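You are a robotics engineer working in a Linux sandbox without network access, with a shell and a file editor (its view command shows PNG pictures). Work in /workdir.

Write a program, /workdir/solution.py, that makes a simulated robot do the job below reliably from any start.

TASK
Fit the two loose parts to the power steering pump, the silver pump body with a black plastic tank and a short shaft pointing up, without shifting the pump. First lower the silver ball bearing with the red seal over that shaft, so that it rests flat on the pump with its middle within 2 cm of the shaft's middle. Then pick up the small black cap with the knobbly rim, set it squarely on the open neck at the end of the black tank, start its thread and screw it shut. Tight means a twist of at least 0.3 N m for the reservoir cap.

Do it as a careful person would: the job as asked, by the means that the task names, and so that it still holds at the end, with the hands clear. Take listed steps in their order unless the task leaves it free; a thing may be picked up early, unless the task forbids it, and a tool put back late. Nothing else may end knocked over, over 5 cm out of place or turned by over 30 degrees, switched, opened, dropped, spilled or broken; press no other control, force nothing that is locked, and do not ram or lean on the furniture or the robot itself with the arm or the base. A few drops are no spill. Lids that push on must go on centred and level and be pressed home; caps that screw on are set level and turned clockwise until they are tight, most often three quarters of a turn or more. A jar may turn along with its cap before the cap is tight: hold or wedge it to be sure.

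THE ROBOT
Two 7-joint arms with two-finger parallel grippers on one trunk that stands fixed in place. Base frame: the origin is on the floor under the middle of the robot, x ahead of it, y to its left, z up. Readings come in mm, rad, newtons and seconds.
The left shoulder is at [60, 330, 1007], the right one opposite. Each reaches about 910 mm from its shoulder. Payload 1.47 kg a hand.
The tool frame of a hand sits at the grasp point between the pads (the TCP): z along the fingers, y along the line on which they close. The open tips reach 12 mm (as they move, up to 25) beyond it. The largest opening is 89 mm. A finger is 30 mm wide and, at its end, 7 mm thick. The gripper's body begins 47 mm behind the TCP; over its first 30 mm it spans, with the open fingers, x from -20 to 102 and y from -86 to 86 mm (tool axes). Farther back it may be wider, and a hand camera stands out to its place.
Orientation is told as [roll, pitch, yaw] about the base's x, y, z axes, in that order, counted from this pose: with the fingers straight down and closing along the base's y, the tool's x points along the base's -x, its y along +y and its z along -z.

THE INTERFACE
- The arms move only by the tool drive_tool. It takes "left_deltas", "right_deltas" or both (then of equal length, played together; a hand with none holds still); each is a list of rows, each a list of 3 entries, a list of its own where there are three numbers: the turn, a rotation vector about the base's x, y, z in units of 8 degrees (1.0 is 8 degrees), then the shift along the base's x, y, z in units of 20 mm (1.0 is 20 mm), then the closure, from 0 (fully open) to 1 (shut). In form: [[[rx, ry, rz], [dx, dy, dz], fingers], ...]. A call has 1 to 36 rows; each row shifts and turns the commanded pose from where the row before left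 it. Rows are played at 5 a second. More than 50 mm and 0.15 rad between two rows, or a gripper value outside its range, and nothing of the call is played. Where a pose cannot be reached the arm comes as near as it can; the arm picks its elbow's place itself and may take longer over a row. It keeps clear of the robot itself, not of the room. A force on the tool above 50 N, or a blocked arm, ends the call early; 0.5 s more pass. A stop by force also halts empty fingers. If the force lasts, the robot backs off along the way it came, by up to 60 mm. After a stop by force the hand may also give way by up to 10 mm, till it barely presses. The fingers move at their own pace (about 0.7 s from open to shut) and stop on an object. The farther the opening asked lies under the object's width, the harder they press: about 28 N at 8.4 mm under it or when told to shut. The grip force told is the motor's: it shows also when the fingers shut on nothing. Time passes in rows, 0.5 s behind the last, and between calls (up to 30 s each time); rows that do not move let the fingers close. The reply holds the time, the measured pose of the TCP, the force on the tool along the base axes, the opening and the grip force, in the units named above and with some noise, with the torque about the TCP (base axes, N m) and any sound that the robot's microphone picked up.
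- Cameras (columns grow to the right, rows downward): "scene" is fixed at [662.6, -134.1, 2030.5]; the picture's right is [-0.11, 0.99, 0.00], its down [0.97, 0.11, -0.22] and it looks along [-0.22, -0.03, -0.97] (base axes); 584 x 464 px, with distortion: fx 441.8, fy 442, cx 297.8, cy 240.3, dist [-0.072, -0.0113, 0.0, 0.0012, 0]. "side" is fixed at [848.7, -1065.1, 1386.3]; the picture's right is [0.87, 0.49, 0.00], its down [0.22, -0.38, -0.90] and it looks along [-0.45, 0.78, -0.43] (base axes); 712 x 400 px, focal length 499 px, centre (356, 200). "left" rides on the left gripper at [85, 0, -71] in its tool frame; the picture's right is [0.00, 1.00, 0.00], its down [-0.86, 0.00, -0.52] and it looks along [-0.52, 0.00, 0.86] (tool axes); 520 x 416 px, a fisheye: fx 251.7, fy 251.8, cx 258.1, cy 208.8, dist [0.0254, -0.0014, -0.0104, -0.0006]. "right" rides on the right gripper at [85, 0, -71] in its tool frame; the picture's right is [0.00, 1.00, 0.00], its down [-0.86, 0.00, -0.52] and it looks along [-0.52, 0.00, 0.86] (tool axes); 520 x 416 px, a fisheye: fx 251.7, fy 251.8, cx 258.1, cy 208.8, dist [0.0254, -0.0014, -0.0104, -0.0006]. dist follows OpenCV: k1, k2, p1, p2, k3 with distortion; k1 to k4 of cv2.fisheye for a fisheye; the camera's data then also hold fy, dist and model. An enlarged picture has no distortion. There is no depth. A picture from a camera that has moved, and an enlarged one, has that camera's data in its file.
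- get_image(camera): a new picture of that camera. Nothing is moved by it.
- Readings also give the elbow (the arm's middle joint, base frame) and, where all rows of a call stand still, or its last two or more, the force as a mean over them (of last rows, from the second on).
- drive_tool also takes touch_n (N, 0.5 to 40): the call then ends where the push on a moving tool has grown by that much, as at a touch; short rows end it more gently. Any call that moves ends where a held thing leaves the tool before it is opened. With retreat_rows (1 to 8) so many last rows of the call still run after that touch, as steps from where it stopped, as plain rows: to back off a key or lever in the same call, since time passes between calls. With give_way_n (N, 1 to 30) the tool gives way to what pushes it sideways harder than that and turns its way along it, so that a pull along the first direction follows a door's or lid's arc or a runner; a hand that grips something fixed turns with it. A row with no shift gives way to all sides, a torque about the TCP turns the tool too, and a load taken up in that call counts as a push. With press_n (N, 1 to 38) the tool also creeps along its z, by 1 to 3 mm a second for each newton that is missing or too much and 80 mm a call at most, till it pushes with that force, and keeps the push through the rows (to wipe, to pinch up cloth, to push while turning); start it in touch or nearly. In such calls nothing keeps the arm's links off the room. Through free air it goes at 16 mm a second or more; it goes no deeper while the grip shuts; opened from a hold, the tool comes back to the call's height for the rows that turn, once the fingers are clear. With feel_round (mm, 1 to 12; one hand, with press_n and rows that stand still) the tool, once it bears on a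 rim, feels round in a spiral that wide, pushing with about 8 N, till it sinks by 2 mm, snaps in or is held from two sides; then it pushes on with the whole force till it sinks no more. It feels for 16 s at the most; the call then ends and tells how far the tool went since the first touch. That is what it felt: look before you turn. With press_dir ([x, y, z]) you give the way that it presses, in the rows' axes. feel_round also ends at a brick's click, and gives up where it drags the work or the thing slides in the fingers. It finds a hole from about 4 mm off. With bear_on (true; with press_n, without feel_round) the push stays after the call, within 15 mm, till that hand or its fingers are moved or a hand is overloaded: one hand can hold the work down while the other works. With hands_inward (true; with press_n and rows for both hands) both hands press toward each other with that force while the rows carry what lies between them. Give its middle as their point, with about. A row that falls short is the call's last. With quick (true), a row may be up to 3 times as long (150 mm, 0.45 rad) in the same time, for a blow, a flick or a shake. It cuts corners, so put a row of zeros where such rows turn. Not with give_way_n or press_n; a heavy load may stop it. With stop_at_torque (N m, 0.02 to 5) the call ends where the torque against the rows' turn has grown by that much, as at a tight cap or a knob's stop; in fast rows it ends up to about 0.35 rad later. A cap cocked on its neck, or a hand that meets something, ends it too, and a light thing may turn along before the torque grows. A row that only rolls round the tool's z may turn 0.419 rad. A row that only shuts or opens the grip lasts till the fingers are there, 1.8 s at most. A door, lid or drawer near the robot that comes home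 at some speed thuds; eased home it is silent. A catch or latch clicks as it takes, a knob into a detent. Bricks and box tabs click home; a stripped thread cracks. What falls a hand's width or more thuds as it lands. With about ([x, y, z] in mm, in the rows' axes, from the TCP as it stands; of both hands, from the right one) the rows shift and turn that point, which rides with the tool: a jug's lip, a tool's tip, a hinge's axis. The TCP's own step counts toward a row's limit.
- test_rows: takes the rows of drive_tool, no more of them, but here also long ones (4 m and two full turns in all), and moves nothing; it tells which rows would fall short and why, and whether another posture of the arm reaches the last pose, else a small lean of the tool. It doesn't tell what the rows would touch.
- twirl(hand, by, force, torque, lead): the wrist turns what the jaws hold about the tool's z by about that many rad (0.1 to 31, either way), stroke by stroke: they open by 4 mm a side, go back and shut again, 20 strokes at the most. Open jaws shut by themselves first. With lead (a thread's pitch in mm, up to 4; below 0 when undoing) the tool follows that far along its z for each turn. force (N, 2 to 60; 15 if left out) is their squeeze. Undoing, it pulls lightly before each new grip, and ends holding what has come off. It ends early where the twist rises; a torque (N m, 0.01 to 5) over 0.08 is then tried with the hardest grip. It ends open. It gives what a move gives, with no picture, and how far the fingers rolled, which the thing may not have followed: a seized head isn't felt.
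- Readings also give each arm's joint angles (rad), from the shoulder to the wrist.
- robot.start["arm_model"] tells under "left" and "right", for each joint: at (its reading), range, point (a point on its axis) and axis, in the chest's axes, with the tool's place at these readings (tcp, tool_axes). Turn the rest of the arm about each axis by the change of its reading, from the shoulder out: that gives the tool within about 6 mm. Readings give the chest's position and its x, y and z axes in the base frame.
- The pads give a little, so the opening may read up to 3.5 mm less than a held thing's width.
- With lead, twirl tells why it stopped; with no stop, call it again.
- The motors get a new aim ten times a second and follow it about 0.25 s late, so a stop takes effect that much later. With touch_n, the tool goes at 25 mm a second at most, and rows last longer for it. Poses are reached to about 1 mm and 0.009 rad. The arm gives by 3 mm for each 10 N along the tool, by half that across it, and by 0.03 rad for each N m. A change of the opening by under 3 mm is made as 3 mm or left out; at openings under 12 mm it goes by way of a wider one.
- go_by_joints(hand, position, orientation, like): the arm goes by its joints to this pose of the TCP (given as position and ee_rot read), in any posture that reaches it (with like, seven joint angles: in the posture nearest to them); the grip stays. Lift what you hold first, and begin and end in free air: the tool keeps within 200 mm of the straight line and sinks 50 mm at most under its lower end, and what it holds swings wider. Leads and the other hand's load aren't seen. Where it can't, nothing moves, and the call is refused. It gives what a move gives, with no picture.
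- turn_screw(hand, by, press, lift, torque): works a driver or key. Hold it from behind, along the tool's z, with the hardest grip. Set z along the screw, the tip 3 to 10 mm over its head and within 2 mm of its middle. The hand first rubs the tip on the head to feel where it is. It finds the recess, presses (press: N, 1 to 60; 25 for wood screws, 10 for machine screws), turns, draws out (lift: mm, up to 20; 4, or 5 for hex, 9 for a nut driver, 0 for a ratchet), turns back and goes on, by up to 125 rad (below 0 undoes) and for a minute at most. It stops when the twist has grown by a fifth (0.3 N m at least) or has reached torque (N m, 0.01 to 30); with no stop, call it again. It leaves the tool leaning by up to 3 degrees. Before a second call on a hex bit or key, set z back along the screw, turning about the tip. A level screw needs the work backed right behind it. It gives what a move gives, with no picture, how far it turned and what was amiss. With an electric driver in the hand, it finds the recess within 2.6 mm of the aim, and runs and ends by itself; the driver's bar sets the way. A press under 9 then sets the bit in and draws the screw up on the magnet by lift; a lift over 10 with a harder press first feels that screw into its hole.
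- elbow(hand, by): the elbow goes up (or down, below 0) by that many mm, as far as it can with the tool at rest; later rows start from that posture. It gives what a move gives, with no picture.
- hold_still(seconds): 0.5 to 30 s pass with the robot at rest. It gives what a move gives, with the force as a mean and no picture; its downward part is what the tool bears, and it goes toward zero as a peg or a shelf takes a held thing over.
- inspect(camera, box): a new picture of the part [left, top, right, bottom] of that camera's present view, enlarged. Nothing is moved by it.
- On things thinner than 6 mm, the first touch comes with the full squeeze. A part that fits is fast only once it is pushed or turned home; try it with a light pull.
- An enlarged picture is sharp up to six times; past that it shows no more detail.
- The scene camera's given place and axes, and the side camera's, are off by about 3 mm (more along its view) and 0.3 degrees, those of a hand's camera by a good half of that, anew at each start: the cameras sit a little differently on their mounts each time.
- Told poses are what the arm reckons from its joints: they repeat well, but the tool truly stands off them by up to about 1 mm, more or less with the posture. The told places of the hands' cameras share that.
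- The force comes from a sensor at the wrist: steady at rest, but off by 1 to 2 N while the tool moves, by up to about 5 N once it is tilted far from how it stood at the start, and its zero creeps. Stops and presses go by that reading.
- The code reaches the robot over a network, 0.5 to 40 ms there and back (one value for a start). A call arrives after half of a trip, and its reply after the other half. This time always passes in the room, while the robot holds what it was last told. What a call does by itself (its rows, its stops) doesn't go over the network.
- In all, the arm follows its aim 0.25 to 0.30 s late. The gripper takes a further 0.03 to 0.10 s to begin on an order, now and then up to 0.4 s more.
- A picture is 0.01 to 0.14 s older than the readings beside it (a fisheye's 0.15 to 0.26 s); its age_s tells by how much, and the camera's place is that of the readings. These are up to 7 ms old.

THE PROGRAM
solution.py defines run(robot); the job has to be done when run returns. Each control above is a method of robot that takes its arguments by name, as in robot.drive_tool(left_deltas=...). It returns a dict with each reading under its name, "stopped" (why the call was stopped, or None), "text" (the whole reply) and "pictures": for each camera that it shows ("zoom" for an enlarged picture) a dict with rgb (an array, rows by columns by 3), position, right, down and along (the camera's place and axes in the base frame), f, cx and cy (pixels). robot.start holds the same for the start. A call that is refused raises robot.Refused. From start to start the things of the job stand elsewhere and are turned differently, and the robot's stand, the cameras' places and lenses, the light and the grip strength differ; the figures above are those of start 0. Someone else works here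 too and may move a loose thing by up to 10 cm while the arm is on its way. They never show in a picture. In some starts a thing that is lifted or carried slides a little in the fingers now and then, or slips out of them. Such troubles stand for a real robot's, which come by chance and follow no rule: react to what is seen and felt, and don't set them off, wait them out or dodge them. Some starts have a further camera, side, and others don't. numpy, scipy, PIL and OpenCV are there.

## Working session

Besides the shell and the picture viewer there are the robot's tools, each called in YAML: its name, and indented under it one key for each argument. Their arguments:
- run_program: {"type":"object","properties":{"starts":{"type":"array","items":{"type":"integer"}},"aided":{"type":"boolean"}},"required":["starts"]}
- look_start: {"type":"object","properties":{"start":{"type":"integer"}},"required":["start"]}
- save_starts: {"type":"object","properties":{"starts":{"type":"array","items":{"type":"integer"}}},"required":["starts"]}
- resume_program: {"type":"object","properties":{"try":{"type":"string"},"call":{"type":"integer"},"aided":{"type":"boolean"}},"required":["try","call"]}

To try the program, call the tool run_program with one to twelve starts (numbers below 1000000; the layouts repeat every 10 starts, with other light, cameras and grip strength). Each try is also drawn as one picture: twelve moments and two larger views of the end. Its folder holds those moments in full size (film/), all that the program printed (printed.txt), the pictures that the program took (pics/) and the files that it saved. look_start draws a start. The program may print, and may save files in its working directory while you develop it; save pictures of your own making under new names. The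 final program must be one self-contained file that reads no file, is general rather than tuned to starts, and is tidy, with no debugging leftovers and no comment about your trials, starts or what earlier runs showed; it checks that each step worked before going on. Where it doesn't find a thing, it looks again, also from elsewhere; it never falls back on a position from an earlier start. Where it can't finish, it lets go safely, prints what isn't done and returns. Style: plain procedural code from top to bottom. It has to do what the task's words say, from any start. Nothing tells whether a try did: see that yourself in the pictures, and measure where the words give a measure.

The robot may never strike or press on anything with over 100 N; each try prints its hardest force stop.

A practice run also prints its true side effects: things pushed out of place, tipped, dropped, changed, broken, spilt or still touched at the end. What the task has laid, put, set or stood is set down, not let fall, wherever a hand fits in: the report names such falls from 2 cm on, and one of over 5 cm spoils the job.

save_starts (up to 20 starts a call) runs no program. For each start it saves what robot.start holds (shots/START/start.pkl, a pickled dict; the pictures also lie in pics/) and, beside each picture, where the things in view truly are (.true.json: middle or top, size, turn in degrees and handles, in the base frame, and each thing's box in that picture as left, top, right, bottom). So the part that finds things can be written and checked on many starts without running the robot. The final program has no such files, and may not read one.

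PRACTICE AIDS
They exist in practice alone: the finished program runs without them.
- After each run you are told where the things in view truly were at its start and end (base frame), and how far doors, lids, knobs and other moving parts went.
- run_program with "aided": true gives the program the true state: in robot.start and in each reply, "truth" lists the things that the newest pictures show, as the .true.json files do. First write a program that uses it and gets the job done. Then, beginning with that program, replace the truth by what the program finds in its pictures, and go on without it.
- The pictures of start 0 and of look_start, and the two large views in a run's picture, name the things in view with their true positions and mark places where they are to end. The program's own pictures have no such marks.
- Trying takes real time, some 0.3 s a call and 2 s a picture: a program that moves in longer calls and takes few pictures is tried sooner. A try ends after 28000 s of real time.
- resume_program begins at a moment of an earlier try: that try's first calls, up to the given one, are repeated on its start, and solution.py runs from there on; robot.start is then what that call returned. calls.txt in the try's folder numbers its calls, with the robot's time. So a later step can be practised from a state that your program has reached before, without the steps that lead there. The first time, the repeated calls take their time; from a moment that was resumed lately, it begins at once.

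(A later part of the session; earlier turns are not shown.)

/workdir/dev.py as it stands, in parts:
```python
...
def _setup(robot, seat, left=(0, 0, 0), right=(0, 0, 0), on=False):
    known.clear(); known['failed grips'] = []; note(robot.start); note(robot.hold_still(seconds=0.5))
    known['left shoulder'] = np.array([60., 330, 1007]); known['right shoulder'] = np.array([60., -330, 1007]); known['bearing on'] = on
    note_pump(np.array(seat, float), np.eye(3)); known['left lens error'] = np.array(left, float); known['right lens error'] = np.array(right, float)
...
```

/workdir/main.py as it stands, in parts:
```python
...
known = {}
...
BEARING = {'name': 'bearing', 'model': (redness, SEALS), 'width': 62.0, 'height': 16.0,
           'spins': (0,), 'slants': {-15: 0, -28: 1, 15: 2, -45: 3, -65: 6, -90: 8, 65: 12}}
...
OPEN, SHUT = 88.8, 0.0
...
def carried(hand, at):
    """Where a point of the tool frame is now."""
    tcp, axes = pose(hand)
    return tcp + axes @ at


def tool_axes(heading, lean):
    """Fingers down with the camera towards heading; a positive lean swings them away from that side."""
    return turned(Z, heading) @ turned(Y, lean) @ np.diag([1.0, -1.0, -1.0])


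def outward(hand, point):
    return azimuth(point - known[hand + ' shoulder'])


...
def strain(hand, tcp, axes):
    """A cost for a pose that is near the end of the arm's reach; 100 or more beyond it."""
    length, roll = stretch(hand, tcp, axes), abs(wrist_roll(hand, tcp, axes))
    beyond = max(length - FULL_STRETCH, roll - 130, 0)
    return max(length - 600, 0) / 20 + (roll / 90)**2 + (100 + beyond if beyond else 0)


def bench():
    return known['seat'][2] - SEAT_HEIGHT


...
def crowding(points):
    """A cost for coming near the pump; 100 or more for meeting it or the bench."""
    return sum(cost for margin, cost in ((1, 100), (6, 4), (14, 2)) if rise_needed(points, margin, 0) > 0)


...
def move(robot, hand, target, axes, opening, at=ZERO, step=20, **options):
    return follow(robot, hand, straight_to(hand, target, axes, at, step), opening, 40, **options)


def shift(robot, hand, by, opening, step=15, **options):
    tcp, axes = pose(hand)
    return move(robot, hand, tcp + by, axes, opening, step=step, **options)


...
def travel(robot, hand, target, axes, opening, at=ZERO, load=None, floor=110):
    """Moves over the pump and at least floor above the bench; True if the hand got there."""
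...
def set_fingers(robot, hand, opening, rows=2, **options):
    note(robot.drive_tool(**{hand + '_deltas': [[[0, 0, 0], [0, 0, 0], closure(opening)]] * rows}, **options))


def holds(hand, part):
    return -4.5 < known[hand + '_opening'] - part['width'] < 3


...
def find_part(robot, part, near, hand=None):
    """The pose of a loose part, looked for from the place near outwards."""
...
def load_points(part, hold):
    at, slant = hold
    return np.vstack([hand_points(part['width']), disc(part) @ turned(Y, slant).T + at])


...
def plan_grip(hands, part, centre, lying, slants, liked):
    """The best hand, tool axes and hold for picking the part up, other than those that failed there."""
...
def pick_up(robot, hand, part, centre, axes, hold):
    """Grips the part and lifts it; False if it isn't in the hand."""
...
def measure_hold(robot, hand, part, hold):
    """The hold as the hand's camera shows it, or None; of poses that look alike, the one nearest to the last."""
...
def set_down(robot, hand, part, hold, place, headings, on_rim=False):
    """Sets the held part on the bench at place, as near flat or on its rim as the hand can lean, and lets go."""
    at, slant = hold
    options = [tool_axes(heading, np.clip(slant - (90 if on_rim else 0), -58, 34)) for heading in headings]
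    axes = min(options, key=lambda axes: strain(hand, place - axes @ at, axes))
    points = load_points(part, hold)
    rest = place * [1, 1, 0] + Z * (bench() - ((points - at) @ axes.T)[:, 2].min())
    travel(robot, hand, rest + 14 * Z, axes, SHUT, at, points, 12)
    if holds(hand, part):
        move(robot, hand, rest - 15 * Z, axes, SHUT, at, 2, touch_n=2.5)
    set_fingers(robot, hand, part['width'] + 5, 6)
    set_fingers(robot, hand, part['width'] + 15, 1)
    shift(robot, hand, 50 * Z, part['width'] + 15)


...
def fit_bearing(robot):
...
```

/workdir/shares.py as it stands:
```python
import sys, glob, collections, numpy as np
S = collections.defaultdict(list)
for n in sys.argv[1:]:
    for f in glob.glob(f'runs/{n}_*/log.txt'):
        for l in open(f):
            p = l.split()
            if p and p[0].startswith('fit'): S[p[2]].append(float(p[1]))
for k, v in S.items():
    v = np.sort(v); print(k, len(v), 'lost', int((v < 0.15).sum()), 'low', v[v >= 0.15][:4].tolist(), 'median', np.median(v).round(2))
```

```bash
cd /workdir && python - <<'E'
s=open('main.py').read()
old=s[s.index("    options = [tool_axes(heading, np.clip(slant"):s.index("    travel(robot, hand, rest + 14 * Z")]
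new='''    points, options = load_points(part, hold), []
    for heading in headings:
        axes = tool_axes(heading, np.clip(slant - (90 if on_rim else 0), -58, 34))
        around = (points - at) @ axes.T
        rest = place * [1, 1, 0] + Z * (bench() - around[:, 2].min())
        options.append((strain(hand, rest - axes @ at, axes) + crowding(around + rest + Z), rest, axes))
    _, rest, axes = min(options, key=lambda option: option[0])
'''
s=s.replace(old,new)
open('main.py','w').write(s)
E
cat > e5.py <<'E'

ATTEMPTS = 3
def _run(robot):
    _setup(robot, SEAT, LL, RL)
    centre, lying = find_part(robot, BEARING, known['seat'])
    hand, axes, hold = plan_grip(['right'], BEARING, centre, lying, {15: 0}, lambda hand: tool_axes(outward(hand, centre), 0))
    pick_up(robot, hand, BEARING, centre, axes, hold)
    hold = measure_hold(robot, hand, BEARING, hold)
    global _clip
    real = np.clip
    np.clip = lambda v, lo, hi: real(v, -75, hi) if lo is -58 or (np.isscalar(lo) and lo == -58) else real(v, lo, hi)
    set_down(robot, hand, BEARING, hold, np.array([700., -300, 868]), [outward(hand, centre)], True)
    np.clip = real
    keep = dict(BEARING['slants']); pg = plan_grip
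    def plan(hands, part, centre, lying, slants, liked):
        return pg(hands, part, centre, lying, {65: 0} if abs(lying[2, 2]) < 0.5 else slants, liked)
    globals()['plan_grip'] = plan
    try: fit_bearing(robot); print('bearing on')
    except RuntimeError as e: print(e)
E
sed -i 's/lo is -58 or //' e5.py; head -12 runs/046_start61/log.txt | cut -c1-120; tail -1 runs/046_start61/log.txt
```

```text
 0s #0 find_pump
   parked left [0.449, -0.744, -0.236, 2.079, -0.206, 1.618, 0.23] [-78.9, 411.3, 1256.9]
   parked right [0.232, -0.712, -0.122, 2.084, -0.106, 1.59, 0.124] [-87.0, -371.2, 1263.0]
   fit01 0.48 fit_tank [673.1 -72.1 937.8] moved [  4.8   3.9 -28.8] [0.0, 0.0, 1.0] 0.1s
   parked right [0.237, -0.717, -0.129, 2.079, -0.103, 1.599, 0.119] [-86.8, -372.1, 1262.1]
   22s #7 calibrate left
     fit02 0.87 calibrate [671.4 279.2 996.9] moved [-1.7 -0.7 -0.6] [-0.0, -0.42, -0.91] 0.1s
   parked left [0.548, -0.761, -0.281, 2.079, -0.257, 1.628, 0.284] [-74.0, 428.8, 1253.9]
   31s #11 calibrate right
     fit03 0.90 calibrate [ 671.5 -315.5  996.5] moved [-1.5 -1.4 -1.6] [-0.0, 0.43, -0.9] 0.1s
   fit04 0.83 measure_shaft [674.8 -72.9 939.3] moved [ 1.8 -0.8  1.5] [0.0, 0.0, 1.0] 0.1s
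 40s #17 find_part bearing [674.8 -72.9 939.3]
 lens [-0.4 -1.7 -0.8] [ 1.9  1.5 -0.8] qmax [0.8 0.8 0.9 2.3 1.4 1.6 2.7] [1.2 0.8 0.9 2.4 0.7 1.7 1.9]
```

```bash
cd /workdir && sed -i 's/{15: 0}/{32: 0}/; /measure_hold/d; /_clip/d; /np.clip/d' e5.py && (cat main.py dev.py e5.py; echo "SEAT=[674.8,-72.9,939.3]; LL,RL=[-0.4,-1.7,-0.8],[1.9,1.5,-0.8]") > solution.py
```

```text
(no output)
```

resume_program:
  try: "046_start61"
  call: 17
  aided: true

```text
start 61: the program ran to its end; ended at 258 s after 136 calls; force stops 0; side effects: none; picture: runs/056_start61/film.png
truly, at the start (base frame, mm): sealed ball bearing middle [595.0, -276.0, 868.0], turned -139.0 degrees; power steering pump middle [696.0, -6.0, 900.0], turned 0.0 degrees; reservoir cap middle [620.0, 270.0, 867.0], turned -90.0 degrees; pump shaft middle [674.0, -73.0, 953.0], turned to 0.0 degrees (shut 0.0, open 360.0)
truly, at the end (base frame, mm): sealed ball bearing middle [675.0, -73.0, 948.0], turned 86.0 degrees; power steering pump middle [696.0, -6.0, 900.0], turned 0.0 degrees; pump shaft middle [674.0, -73.0, 953.0], turned to -0.0 degrees (shut 0.0, open 360.0); bare steel backing plate middle [835.0, 50.0, 865.0], turned -90.0 degrees; reservoir cap middle [620.0, 270.0, 867.0], turned -90.0 degrees; intake tube middle [1016.0, -282.0, 911.0], turned -90.0 degrees
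truly, parts that move: pump shaft turns from 0 (shut) to 360 (open) degrees: 0 at the start, 0 to 0 on the way, -0 at the end
bearing on
```

```bash
cd /workdir; grep -E "pick_up right|set_down|touch_n|bearing_is_on ->|find_part ->|reach" runs/056_*/log.txt | sed -E 's/\["stopped in row ([0-9]+).*/stop \1/' | cut -c1-150 | head -30
```

```text
  find_part -> ([ 595.8 -276.6  867.2], [0.0, -0.0, -1.0])
 51s #7 pick_up right bearing [ 595.8 -276.6  867.2] [-0.42, -0.32, -0.85] ([ 7.7  0.  17.3], 32)
   . 12 right {'touch_n': 5} [597.7, -275.0, 886.0] F [-0.1, 0.6, 0.0] T [-0.08, -0.01, 0.03] op 76.8 []
 61s #14 set_down right bearing ([ 7.7  0.  17.3], 32) [ 700. -300.  868.] (5.69) True
   . 16 right {'touch_n': 2.5} [681.9, -301.8, 893.7] F [0.6, 0.5, -0.8] T [0.0, -0.05, -0.04] op 61.6 stop 10
  find_part -> ([ 701.1 -307.   891.9], [-0.99, -0.1, -0.01])
 181s #85 pick_up right bearing [ 701.1 -307.   891.9] [0.42, 0.04, -0.9] ([12.1  0.  11.3], 65)
   . 90 right {'touch_n': 5} [685.6, -309.1, 897.2] F [0.2, 0.5, -0.4] T [-0.06, -0.01, -0.04] op 76.8 []
 193s #94 set_down right bearing ([12.1  0.  12.3], 64.61) [ 701.1 -307.   891.9] [..]
   . 96 right {'touch_n': 2.5} [701.5, -303.8, 899.3] F [-0.5, 0.3, -2.4] T [0.01, -0.07, -0.05] op 61.2 stop 10
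  find_part -> ([ 701.5 -302.5  867.4], [-0.0, -0.0, -1.0])
 230s #114 pick_up right bearing [ 701.5 -302.5  867.4] [0.25, 0.06, -0.97] ([-3.2  0.  16.8], -15)
   . 119 right {'touch_n': 5} [700.1, -302.4, 885.5] F [0.5, 0.5, 0.1] T [-0.06, 0.07, -0.01] op 76.8 []
   . 128 right {'touch_n': 4} [673.9, -73.6, 965.6] F [0.3, 0.2, 0.5] T [0.0, -0.01, -0.01] op 61.6 stop 11
  bearing_is_on -> True
```

```bash
cd /workdir && python - <<'E'
s=open('main.py').read()
old=s[s.index("    _, rest, axes = min(options, key=lambda option: option[0])\n    travel(robot, hand, rest + 14"):s.index("    set_fingers(robot, hand, part['width'] + 5, 6)")]
new='''    for _, rest, axes in sorted(options, key=lambda option: option[0])[:3]:
        travel(robot, hand, rest + 14 * Z, axes, SHUT, at, points, 12)
        if holds(hand, part):
            move(robot, hand, rest - 15 * Z, axes, SHUT, at, 2, touch_n=2.5)
        if not holds(hand, part) or carried(hand, at)[2] < rest[2] + 16:
            break
        shift(robot, hand, 20 * Z, SHUT)
    else:
        raise RuntimeError(f'there is no room to set the {part["name"]} down')
'''
s=s.replace(old,new)
open('main.py','w').write(s)
E
sed -n '/^def set_down/,/^# ------/p' main.py; awk 'length>120{print FILENAME": "FNR": "length}' main.py; python -m pyflakes main.py 2>&1 | head; cat main.py dev.py > solution.py; cp main.py main_v3.py
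```

```text
def set_down(robot, hand, part, hold, place, headings, on_rim=False):
    """Sets the held part on the bench at place, as near flat or on its rim as the hand can lean, and lets go."""
    at, slant = hold
    points, options = load_points(part, hold), []
    for heading in headings:
        axes = tool_axes(heading, np.clip(slant - (90 if on_rim else 0), -58, 34))
        around = (points - at) @ axes.T
        rest = place * [1, 1, 0] + Z * (bench() - around[:, 2].min())
        options.append((strain(hand, rest - axes @ at, axes) + crowding(around + rest + Z), rest, axes))
    for _, rest, axes in sorted(options, key=lambda option: option[0])[:3]:
        travel(robot, hand, rest + 14 * Z, axes, SHUT, at, points, 12)
        if holds(hand, part):
            move(robot, hand, rest - 15 * Z, axes, SHUT, at, 2, touch_n=2.5)
        if not holds(hand, part) or carried(hand, at)[2] < rest[2] + 16:
            break
        shift(robot, hand, 20 * Z, SHUT)
    else:
        raise RuntimeError(f'there is no room to set the {part["name"]} down')
    set_fingers(robot, hand, part['width'] + 5, 6)
    set_fingers(robot, hand, part['width'] + 15, 1)
    shift(robot, hand, 50 * Z, part['width'] + 15)


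# ---------------------------------------------------------------- the bearing
python3.13: No module named pyflakes
```

run_program:
  starts: [73,74,83,84,93,94,81,91,75,77,78,79]

```text
start 73: the program ran to its end; ended at 187 s after 122 calls; force stops 0; side effects: none; picture: runs/057_start73/film.png
truly, at the start (base frame, mm): sealed ball bearing middle [586.0, -156.0, 868.0], turned -81.0 degrees; power steering pump middle [696.0, 44.0, 900.0], turned 0.0 degrees; pump shaft middle [674.0, -23.0, 953.0], turned to 0.0 degrees (shut 0.0, open 360.0); reservoir cap middle [620.0, 320.0, 867.0], turned -90.0 degrees
truly, at the end (base frame, mm): sealed ball bearing middle [675.0, -22.0, 948.0], turned -91.0 degrees; power steering pump middle [696.0, 44.0, 900.0], turned 0.0 degrees; reservoir cap middle [651.0, 158.0, 904.0], turned 180.0 degrees
truly, parts that move: pump shaft turns from 0 (shut) to 360 (open) degrees: 0 at the start, 0 to 0 on the way, -0 at the end
Done: the bearing rests on the pump round the shaft, and the cap is tight.

start 74: the program ran to its end; ended at 174 s after 117 calls; force stops 0; side effects: none; picture: runs/057_start74/film.png
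truly, at the start (base frame, mm): sealed ball bearing middle [711.0, -177.0, 868.0], turned 26.0 degrees; power steering pump middle [696.0, -6.0, 900.0], turned 0.0 degrees; pump shaft middle [674.0, -73.0, 953.0], turned to 0.0 degrees (shut 0.0, open 360.0); reservoir cap middle [620.0, 270.0, 867.0], turned -90.0 degrees
truly, at the end (base frame, mm): sealed ball bearing middle [675.0, -72.0, 948.0], turned 21.0 degrees; power steering pump middle [696.0, -6.0, 900.0], turned 0.0 degrees
truly, parts that move: pump shaft turns from 0 (shut) to 360 (open) degrees: 0 at the start, 0 to 0 on the way, -0 at the end
Done: the bearing rests on the pump round the shaft, and the cap is tight.

start 83: the program ran to its end; ended at 259 s after 174 calls; force stops 0; side effects: none; picture: runs/057_start83/film.png
truly, at the start (base frame, mm): sealed ball bearing middle [586.0, -156.0, 868.0], turned -81.0 degrees; power steering pump middle [696.0, 44.0, 900.0], turned 0.0 degrees; pump shaft middle [674.0, -23.0, 953.0], turned to 0.0 degrees (shut 0.0, open 360.0); reservoir cap middle [620.0, 320.0, 867.0], turned -90.0 degrees
truly, at the end (base frame, mm): sealed ball bearing middle [675.0, -23.0, 948.0], turned -97.0 degrees; power steering pump middle [696.0, 44.0, 900.0], turned 0.0 degrees; reservoir cap middle [650.0, 158.0, 904.0], turned 180.0 degrees
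truly, parts that move: pump shaft turns from 0 (shut) to 360 (open) degrees: 0 at the start, 0 to 0 on the way, -0 at the end
Done: the bearing rests on the pump round the shaft, and the cap is tight.

start 84: the program ran to its end; ended at 308 s after 196 calls; force stops 0; side effects: none; picture: runs/057_start84/film.png
truly, at the start (base frame, mm): sealed ball bearing middle [711.0, -177.0, 868.0], turned 26.0 degrees; power steering pump middle [696.0, -6.0, 900.0], turned 0.0 degrees; pump shaft middle [674.0, -73.0, 953.0], turned to 0.0 degrees (shut 0.0, open 360.0)
truly, at the end (base frame, mm): sealed ball bearing middle [675.0, -72.0, 948.0], turned 27.0 degrees; power steering pump middle [696.0, -6.0, 900.0], turned 0.0 degrees
truly, parts that move: pump shaft turns from 0 (shut) to 360 (open) degrees: 0 at the start, 0 to 0 on the way, -0 at the end
Done: the bearing rests on the pump round the shaft, and the cap is tight.

start 93: the program ran to its end; ended at 172 s after 114 calls; force stops 0; side effects: none; picture: runs/057_start93/film.png
truly, at the start (base frame, mm): sealed ball bearing middle [586.0, -156.0, 868.0], turned -81.0 degrees; power steering pump middle [696.0, 44.0, 900.0], turned 0.0 degrees; pump shaft middle [674.0, -23.0, 953.0], turned to 0.0 degrees (shut 0.0, open 360.0); reservoir cap middle [620.0, 320.0, 867.0], turned -90.0 degrees
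truly, at the end (base frame, mm): sealed ball bearing middle [674.0, -22.0, 948.0], turned -79.0 degrees; power steering pump middle [696.0, 44.0, 900.0], turned 0.0 degrees; reservoir cap middle [651.0, 158.0, 904.0], turned 180.0 degrees
truly, parts that move: pump shaft turns from 0 (shut) to 360 (open) degrees: 0 at the start, 0 to 0 on the way, -0 at the end
Done: the bearing rests on the pump round the shaft, and the cap is tight.

start 94: the program ran to its end; ended at 183 s after 123 calls; force stops 0; side effects: none; picture: runs/057_start94/film.png
truly, at the start (base frame, mm): sealed ball bearing middle [711.0, -177.0, 868.0], turned 26.0 degrees; power steering pump middle [696.0, -6.0, 900.0], turned 0.0 degrees; reservoir cap middle [620.0, 270.0, 867.0], turned -90.0 degrees; pump shaft middle [674.0, -73.0, 953.0], turned to 0.0 degrees (shut 0.0, open 360.0)
truly, at the end (base frame, mm): sealed ball bearing middle [675.0, -72.0, 948.0], turned 34.0 degrees; power steering pump middle [696.0, -6.0, 900.0], turned 0.0 degrees
truly, parts that move: pump shaft turns from 0 (shut) to 360 (open) degrees: 0 at the start, 0 to 0 on the way, -0 at the end
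Done: the bearing rests on the pump round the shaft, and the cap is tight.

start 81: the program ran to its end; ended at 171 s after 113 calls; force stops 0; side effects: none; picture: runs/057_start81/film.png
truly, at the start (base frame, mm): sealed ball bearing middle [595.0, -276.0, 868.0], turned -139.0 degrees; power steering pump middle [696.0, -6.0, 900.0], turned 0.0 degrees; reservoir cap middle [620.0, 270.0, 867.0], turned -90.0 degrees; pump shaft middle [674.0, -73.0, 953.0], turned to 0.0 degrees (shut 0.0, open 360.0)
truly, at the end (base frame, mm): sealed ball bearing middle [674.0, -72.0, 948.0], turned -138.0 degrees; power steering pump middle [696.0, -6.0, 900.0], turned 0.0 degrees
truly, parts that move: pump shaft turns from 0 (shut) to 360 (open) degrees: 0 at the start, 0 to 0 on the way, -0 at the end
Done: the bearing rests on the pump round the shaft, and the cap is tight.

start 91: the program ran to its end; ended at 201 s after 141 calls; force stops 0; side effects: none; picture: runs/057_start91/film.png
truly, at the start (base frame, mm): sealed ball bearing middle [595.0, -276.0, 868.0], turned -139.0 degrees; power steering pump middle [696.0, -6.0, 900.0], turned 0.0 degrees; pump shaft middle [674.0, -73.0, 953.0], turned to 0.0 degrees (shut 0.0, open 360.0); reservoir cap middle [620.0, 270.0, 867.0], turned -90.0 degrees
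truly, at the end (base frame, mm): sealed ball bearing middle [675.0, -72.0, 948.0], turned -143.0 degrees; power steering pump middle [696.0, -6.0, 900.0], turned 0.0 degrees
truly, parts that move: pump shaft turns from 0 (shut) to 360 (open) degrees: 0 at the start, 0 to 0 on the way, -0 at the end
Done: the bearing rests on the pump round the shaft, and the cap is tight.

start 75: the program ran to its end; ended at 172 s after 123 calls; force stops 0; side effects: none; picture: runs/057_start75/film.png
truly, at the start (base frame, mm): sealed ball bearing middle [568.0, -381.0, 868.0], turned 77.0 degrees; power steering pump middle [646.0, -56.0, 900.0], turned 0.0 degrees; pump shaft middle [624.0, -123.0, 953.0], turned to 0.0 degrees (shut 0.0, open 360.0); reservoir cap middle [570.0, 220.0, 867.0], turned -90.0 degrees
truly, at the end (base frame, mm): sealed ball bearing middle [625.0, -121.0, 948.0], turned 73.0 degrees; power steering pump middle [646.0, -56.0, 900.0], turned 0.0 degrees; pump shaft middle [624.0, -122.0, 953.0], turned to -0.0 degrees (shut 0.0, open 360.0)
truly, parts that move: pump shaft turns from 0 (shut) to 360 (open) degrees: 0 at the start, 0 to 0 on the way, -0 at the end
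Done: the bearing rests on the pump round the shaft, and the cap is tight.

start 77: the program ran to its end; ended at 167 s after 116 calls; force stops 0; side effects: none; picture: runs/057_start77/film.png
truly, at the start (base frame, mm): sealed ball bearing middle [676.0, -363.0, 868.0], turned 103.0 degrees; power steering pump middle [646.0, -56.0, 900.0], turned 0.0 degrees; pump shaft middle [624.0, -123.0, 953.0], turned to 0.0 degrees (shut 0.0, open 360.0); reservoir cap middle [570.0, 220.0, 867.0], turned -90.0 degrees
truly, at the end (base frame, mm): sealed ball bearing middle [624.0, -123.0, 948.0], turned 100.0 degrees; power steering pump middle [646.0, -56.0, 900.0], turned 0.0 degrees; pump shaft middle [624.0, -122.0, 953.0], turned to -0.0 degrees (shut 0.0, open 360.0)
truly, parts that move: pump shaft turns from 0 (shut) to 360 (open) degrees: 0 at the start, 0 to 0 on the way, -0 at the end
Done: the bearing rests on the pump round the shaft, and the cap is tight.

start 78: the program ran to its end; ended at 169 s after 115 calls; force stops 0; side effects: none; picture: runs/057_start78/film.png
truly, at the start (base frame, mm): sealed ball bearing middle [572.0, -429.0, 868.0], turned -110.0 degrees; power steering pump middle [696.0, -6.0, 900.0], turned 0.0 degrees; pump shaft middle [674.0, -73.0, 953.0], turned to 0.0 degrees (shut 0.0, open 360.0); reservoir cap middle [620.0, 270.0, 867.0], turned -90.0 degrees
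truly, at the end (base frame, mm): sealed ball bearing middle [675.0, -71.0, 948.0], turned -110.0 degrees; power steering pump middle [696.0, -6.0, 900.0], turned 0.0 degrees
truly, parts that move: pump shaft turns from 0 (shut) to 360 (open) degrees: 0 at the start, 0 to 0 on the way, -0 at the end
Done: the bearing rests on the pump round the shaft, and the cap is tight.

start 79: the program ran to its end; ended at 261 s after 169 calls; force stops 0; side effects: none; picture: runs/057_start79/film.png
truly, at the start (base frame, mm): sealed ball bearing middle [713.0, -416.0, 868.0], turned -170.0 degrees; power steering pump middle [746.0, -6.0, 900.0], turned 0.0 degrees
truly, at the end (base frame, mm): sealed ball bearing middle [725.0, -73.0, 948.0], turned -167.0 degrees; power steering pump middle [746.0, -6.0, 900.0], turned 0.0 degrees
truly, parts that move: pump shaft turns from 0 (shut) to 360 (open) degrees: 0 at the start, 0 to 0 on the way, -0 at the end
Done: the bearing rests on the pump round the shaft, and the cap is tight.
```

```bash
cd /workdir; python summ.py 057; python shares.py 057
```

```text
057_start73 FP#0 Pb-15#23 !pick_up Pb-15#32 Pc25#68 started tw27:0.95 | low [0.01, 0.49, 0.51] Done
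057_start74 FP#0 Pb-15#23 Pc25#59 started tw31:0.76 | low [0.48, 0.51, 0.59] Done
057_start75 FP#0 Pb-15#23 !pick_up Pb-15#32 Pc25#68 started tw28:0.67 | low [0.01, 0.49, 0.52] Done
057_start77 FP#0 Pb-15#23 Pc25#59 started tw30:0.74 | low [0.47, 0.47, 0.58] Done
057_start78 FP#0 Pb-15#23 Pc25#59 started tw29:0.69 | low [0.47, 0.52, 0.59] Done
057_start79 FP#0 Pb-15#23 SLIP !bearing_is_on FP#36 Pb-15#49 Pc25#85 SLIP slipped Pc25#113 started tw29:0.63 | low [0.04, 0.04, 0.47] Done
057_start81 FP#0 Pb-15#23 Pc25#59 started tw27:0.65 | low [0.47, 0.53, 0.6] Done
057_start83 FP#0 Pb-15#23 !pick_up Pb-15#32 SLIP !bearing_is_on FP#45 Pb-15#58 SLIP !bearing_is_on FP#71 Pb-15#84 Pc25#120 started tw27:0.80 | low [0.01, 0.01, 0.03] Done
057_start84 FP#0 Pb-15#23 SLIP !bearing_is_on FP#36 Pb15#49 SLIP !pick_up Pb-15#63 Pc25#99 slipped SD#120 Pc25#142 started tw27:0.73 | low [0.0, 0.0, 0.0] Done
057_start91 FP#0 Pb-15#23 SLIP !bearing_is_on FP#36 Pb-15#49 Pc25#85 started tw29:0.61 | low [0.08, 0.51, 0.53] Done
057_start93 FP#0 Pb-15#22 Pc25#59 started tw28:0.74 | low [0.0, 0.14, 0.26] Done
057_start94 FP#0 Pb-15#23 !pick_up Pb-15#32 Pc25#68 started tw28:0.67 | low [0.02, 0.44, 0.47] Done
fit_tank 17 lost 0 low [0.44, 0.44, 0.44, 0.45] median 0.47
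calibrate 24 lost 0 low [0.88, 0.88, 0.89, 0.89] median 0.9
measure_shaft 17 lost 0 low [0.83, 0.83, 0.83, 0.83] median 0.85
examineB 22 lost 0 low [0.78, 0.78, 0.78, 0.81] median 0.87
straddleB 22 lost 4 low [0.55, 0.58, 0.59, 0.67] median 0.71
measure_holdB 54 lost 8 low [0.23, 0.24, 0.26, 0.33] median 0.55
bearing_is_onB 17 lost 5 low [0.74, 0.75, 0.75, 0.76] median 0.76
measure_shaft+ 12 lost 0 low [0.47, 0.47, 0.49, 0.49] median 0.5
measure_shaftE 12 lost 0 low [0.71, 0.73, 0.73, 0.73] median 0.74
examineC 14 lost 0 low [0.92, 0.93, 0.93, 0.94] median 0.94
measure_neck 14 lost 0 low [0.44, 0.49, 0.68, 0.7] median 0.78
straddleC 14 lost 0 low [0.56, 0.56, 0.58, 0.58] median 0.59
measure_holdC 20 lost 0 low [0.16, 0.17, 0.22, 0.28] median 0.77
cap_on_neckC 13 lost 1 low [0.68, 0.69, 0.71, 0.71] median 0.72
```

```bash
cd /workdir && sed -n '/#85 pick_up/,/#113 pick_up/p' runs/057_start79/log.txt | grep -v parked | sed -E 's/\["stopped in row ([0-9]+).*/stop \1/' | cut -c1-190; echo; sed -n '/#99 pick_up/,/#142 pick_up/p' runs/057_start84/log.txt | grep -v parked | sed -E 's/\["stopped in row ([0-9]+).*/stop \1/' | cut -c1-170
```

```text
 142s #85 pick_up left cap [670.4 269.2 866.9] [-0.11, 0.41, -0.91] ([ 6.1  0.  21. ], 25)
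   fit20 0.60 straddleC [669.8 269.2 866.9] moved [-0.6  0.  -0. ] [0.0, -0.0, -1.0] 0.1s
   . 90 left {'touch_n': 5} [670.8, 265.8, 888.2] F [-0.1, -0.1, -0.3] T [0.02, 0.0, -0.01] op 58.8 []
  pick_up -> True
 151s #92 start_thread left ([ 6.1  0.  21. ], 25) [699.8  99.5 904.1] [ 0. -1. -0.]
   . 93 left {} [677.8, 246.9, 913.9] F [0.0, -0.2, -0.4] T [0.04, 0.01, -0.01] op 0.0 ['stopped in row 4 (left hand): the held thing left the tool; the commanded pose is now the measured on
  start_thread -> (slipped, ([ 6.1  0.  21. ], 25))
 154s #94 cap_on_neck left [699.8  99.5 904.1] [ 0. -1. -0.]
   fit21 0.04 cap_on_neckC [694.6  95.2 904.1] moved [ -5.2 -11.8   0.1] [0.03, -1.0, -0.0] 0.1s
 156s #97 find_part cap [678.7 241.7 912.4] left
    spot_cap -> ([ 386.4 -186.7  867.6], [665.9 258.7 867.6])
   168s #101 examine left cap [665.9 258.7 867.6]
     fit22 0.93 examineC [670.1 264.7 867.3] moved [ 4.2  6.  -0.4] [0.0, -0.0, -1.0] 0.2s
    examine -> ([670.1 264.7 867.3], [0.0, -0.0, -1.0])
  find_part -> ([670.1 264.7 867.3], [0.0, -0.0, -1.0])
  plan_grip -> (left, [-0.11, 0.41, -0.91], ([ 6.1  0.  21. ], 25))
 172s #104 steady_pump right
   . 106 right {'touch_n': 3} [761.3, -0.8, 962.7] F [0.7, 1.8, 0.6] T [-0.17, 0.07, -0.15] op 0.0 stop 10
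   . 107 right {'press_n': 20, 'press_dir': [0, 0, -1], 'bear_on': True} [761.6, -0.6, 962.5] F [-5.5, -0.9, 19.5] T [-0.25, 0.17, -0.21] op 0.0 []
  steady_pump -> True
 183s #107 measure_neck left
   fit23 0.77 measure_neck [699.9  99.8 904.2] moved [ 0.9 -0.6  0.6] [-0.01, -1.0, 0.0] 0.1s
  measure_neck -> ([699.9  99.8 904.2], [-0. -1.  0.])
 191s #113 pick_up left cap [670.1 264.7 867.3] [-0.11, 0.41, -0.91] ([ 6.1  0.  21. ], 25)

 163s #99 pick_up left cap [620.6 269.9 867. ] [-0.12, 0.41, -0.91] ([ 6.1  0.  21. ], 25)
   fit40 0.58 straddleC [620.4 269.4 866.7] moved [-0.3 -0.5 -0.3] [0.01, 0.0, -1.0] 0.1s
   . 104 left {'touch_n': 5} [622.6, 266.2, 888.7] F [0.7, -0.4, 0.9] T [0.01, 0.09, 0.04] op 58.9 []
  pick_up -> True
 172s #106 start_thread left ([ 6.1  0.  21. ], 25) [650.1  99.6 903.1] [-0. -1.  0.]
     fit41 0.79 measure_holdC [650.8 152.5 902.2] moved [ 0.1  0.6 -0.7] [0.01, -1.0, 0.02] 0.1s
    measure_hold -> ([ 5.4 -0.  20.7], 26.08)
   . 112 left {'touch_n': 6} [652.3, 127.2, 906.7] F [0.9, 3.4, -0.2] T [-0.21, 0.06, -0.03] op 42.2 []
   . 113 left {'stop_at_torque': 0.3} [648.2, 127.9, 906.9] F [0.9, 3.0, -0.7] T [-0.25, 0.05, -0.19] op 42.2 []
   . 117 left {'touch_n': 8} [652.3, 147.2, 906.5] F [1.0, 3.3, 0.0] T [-0.16, 0.05, -0.02] op 42.2 []
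     fit42 0.38 measure_holdC [642.2 166.5 889.7] moved [ -8.1  14.2 -13.7] [-0.04, -1.0, -0.04] 0.1s
     fit43 0.22 measure_holdC [645.3 171.5 894.3] moved [-5.  19.2 -9.1] [-0.08, -0.95, -0.31] 0.1s
     fit44 0.28 measure_holdC [649.6 167.  894.1] moved [-0.7 14.7 -9.3] [0.18, -0.94, 0.29] 0.1s
     fit45 0.17 measure_holdC [642.2 171.1 888.9] moved [ -8.1  18.8 -14.5] [-0.32, -0.82, -0.48] 0.1s
     fit46 0.36 measure_holdC [645.1 163.8 888.1] moved [ -5.2  11.5 -15.2] [0.25, -0.85, 0.47] 0.1s
     fit47 0.16 measure_holdC [640.7 169.4 885.7] moved [ -9.6  17.1 -17.7] [-0.4, -0.35, -0.85] 0.1s
     fit48 0.38 measure_holdC [648.4 170.6 897.2] moved [-1.9 18.3 -6.2] [0.36, -0.7, 0.62] 0.1s
    measure_hold -> ([-15.1   0.   15. ], 23.17)
  start_thread -> (slipped, ([-15.1   0.   15. ], 23.17))
 194s #120 set_down left cap ([-15.1   0.   15. ], 23.17) [650.9 269.6 903.1] (-90.29) False
   . 122 left {'touch_n': 2.5} [650.0, 249.6, 887.9] F [0.6, -0.6, 0.5] T [0.05, 0.1, 0.04] op 42.2 stop 9
 205s #125 find_part cap [649.7 269.1 930. ] left
    spot_cap -> ([ 267.5 -384.6  866. ], [437.9   0.7 866. ], [ 490.3 -125.5  866. ], [655.8 278.4 866. ])
   216s #130 examine left cap [655.8 278.4 866. ]
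     fit49 0.94 examineC [651.1 277.4 867. ] moved [-4.6 -1.   1. ] [-0.0, 0.0, -1.0] 0.1s
    examine -> ([651.1 277.4 867. ], [-0.0, 0.0, -1.0])
  find_part -> ([651.1 277.4 867. ], [-0.0, 0.0, -1.0])
  plan_grip -> (left, [-0.05, 0.42, -0.91], ([ 6.1  0.  21. ], 25))
 220s #133 steady_pump right
   . 135 right {'touch_n': 3} [719.4, 0.7, 960.6] F [0.0, -0.2, 0.4] T [-0.01, 0.04, 0.02] op 0.0 stop 10
   . 136 right {'press_n': 20, 'press_dir': [0, 0, -1], 'bear_on': True} [719.2, 0.6, 960.6] F [-7.7, -5.1, 19.8] T [-0.13, 0.36, 0.06] op 0.0 []
  steady_pump -> True
 231s #136 measure_neck left
   fit50 0.70 measure_neck [650.3  99.8 903.4] moved [-0.1  0.9  1.4] [-0.01, -1.0, 0.0] 0.2s
  measure_neck -> ([650.3  99.8 903.4], [-0. -1.  0.])
 238s #142 pick_up left cap [651.1 277.4 867. ] [-0.05, 0.42, -0.91] ([ 6.1  0.  21. ], 25)
```

```bash
cd /workdir; ls; wc -l main.py; cmp main.py main_v3.py && echo same; ls runs | tail -5
```

```text
aided.py
data.py
dev.py
drops.py
drops2.py
e1.py
e2.py
e3.py
e4.py
e5.py
exp.py
exp2.py
exp3.py
geo.py
lastfit.sh
lib.py
m1.py
m2.py
main.py
main_v1.py
main_v2.py
main_v3.py
mk.sh
mont.py
p1.py
p2.py
pics
runs
shares.py
shots
solution.py
start0
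summ.py
survey.py
t1.py
t10.py
t11.py
t12.py
t13.py
t2.py
t20.py
t21.py
t3.py
t4.py
t5.py
t6.py
t7.py
t8.py
t9.py
tr.sh
v
1080 main.py
same
057_start83
057_start84
057_start91
057_start93
057_start94
```

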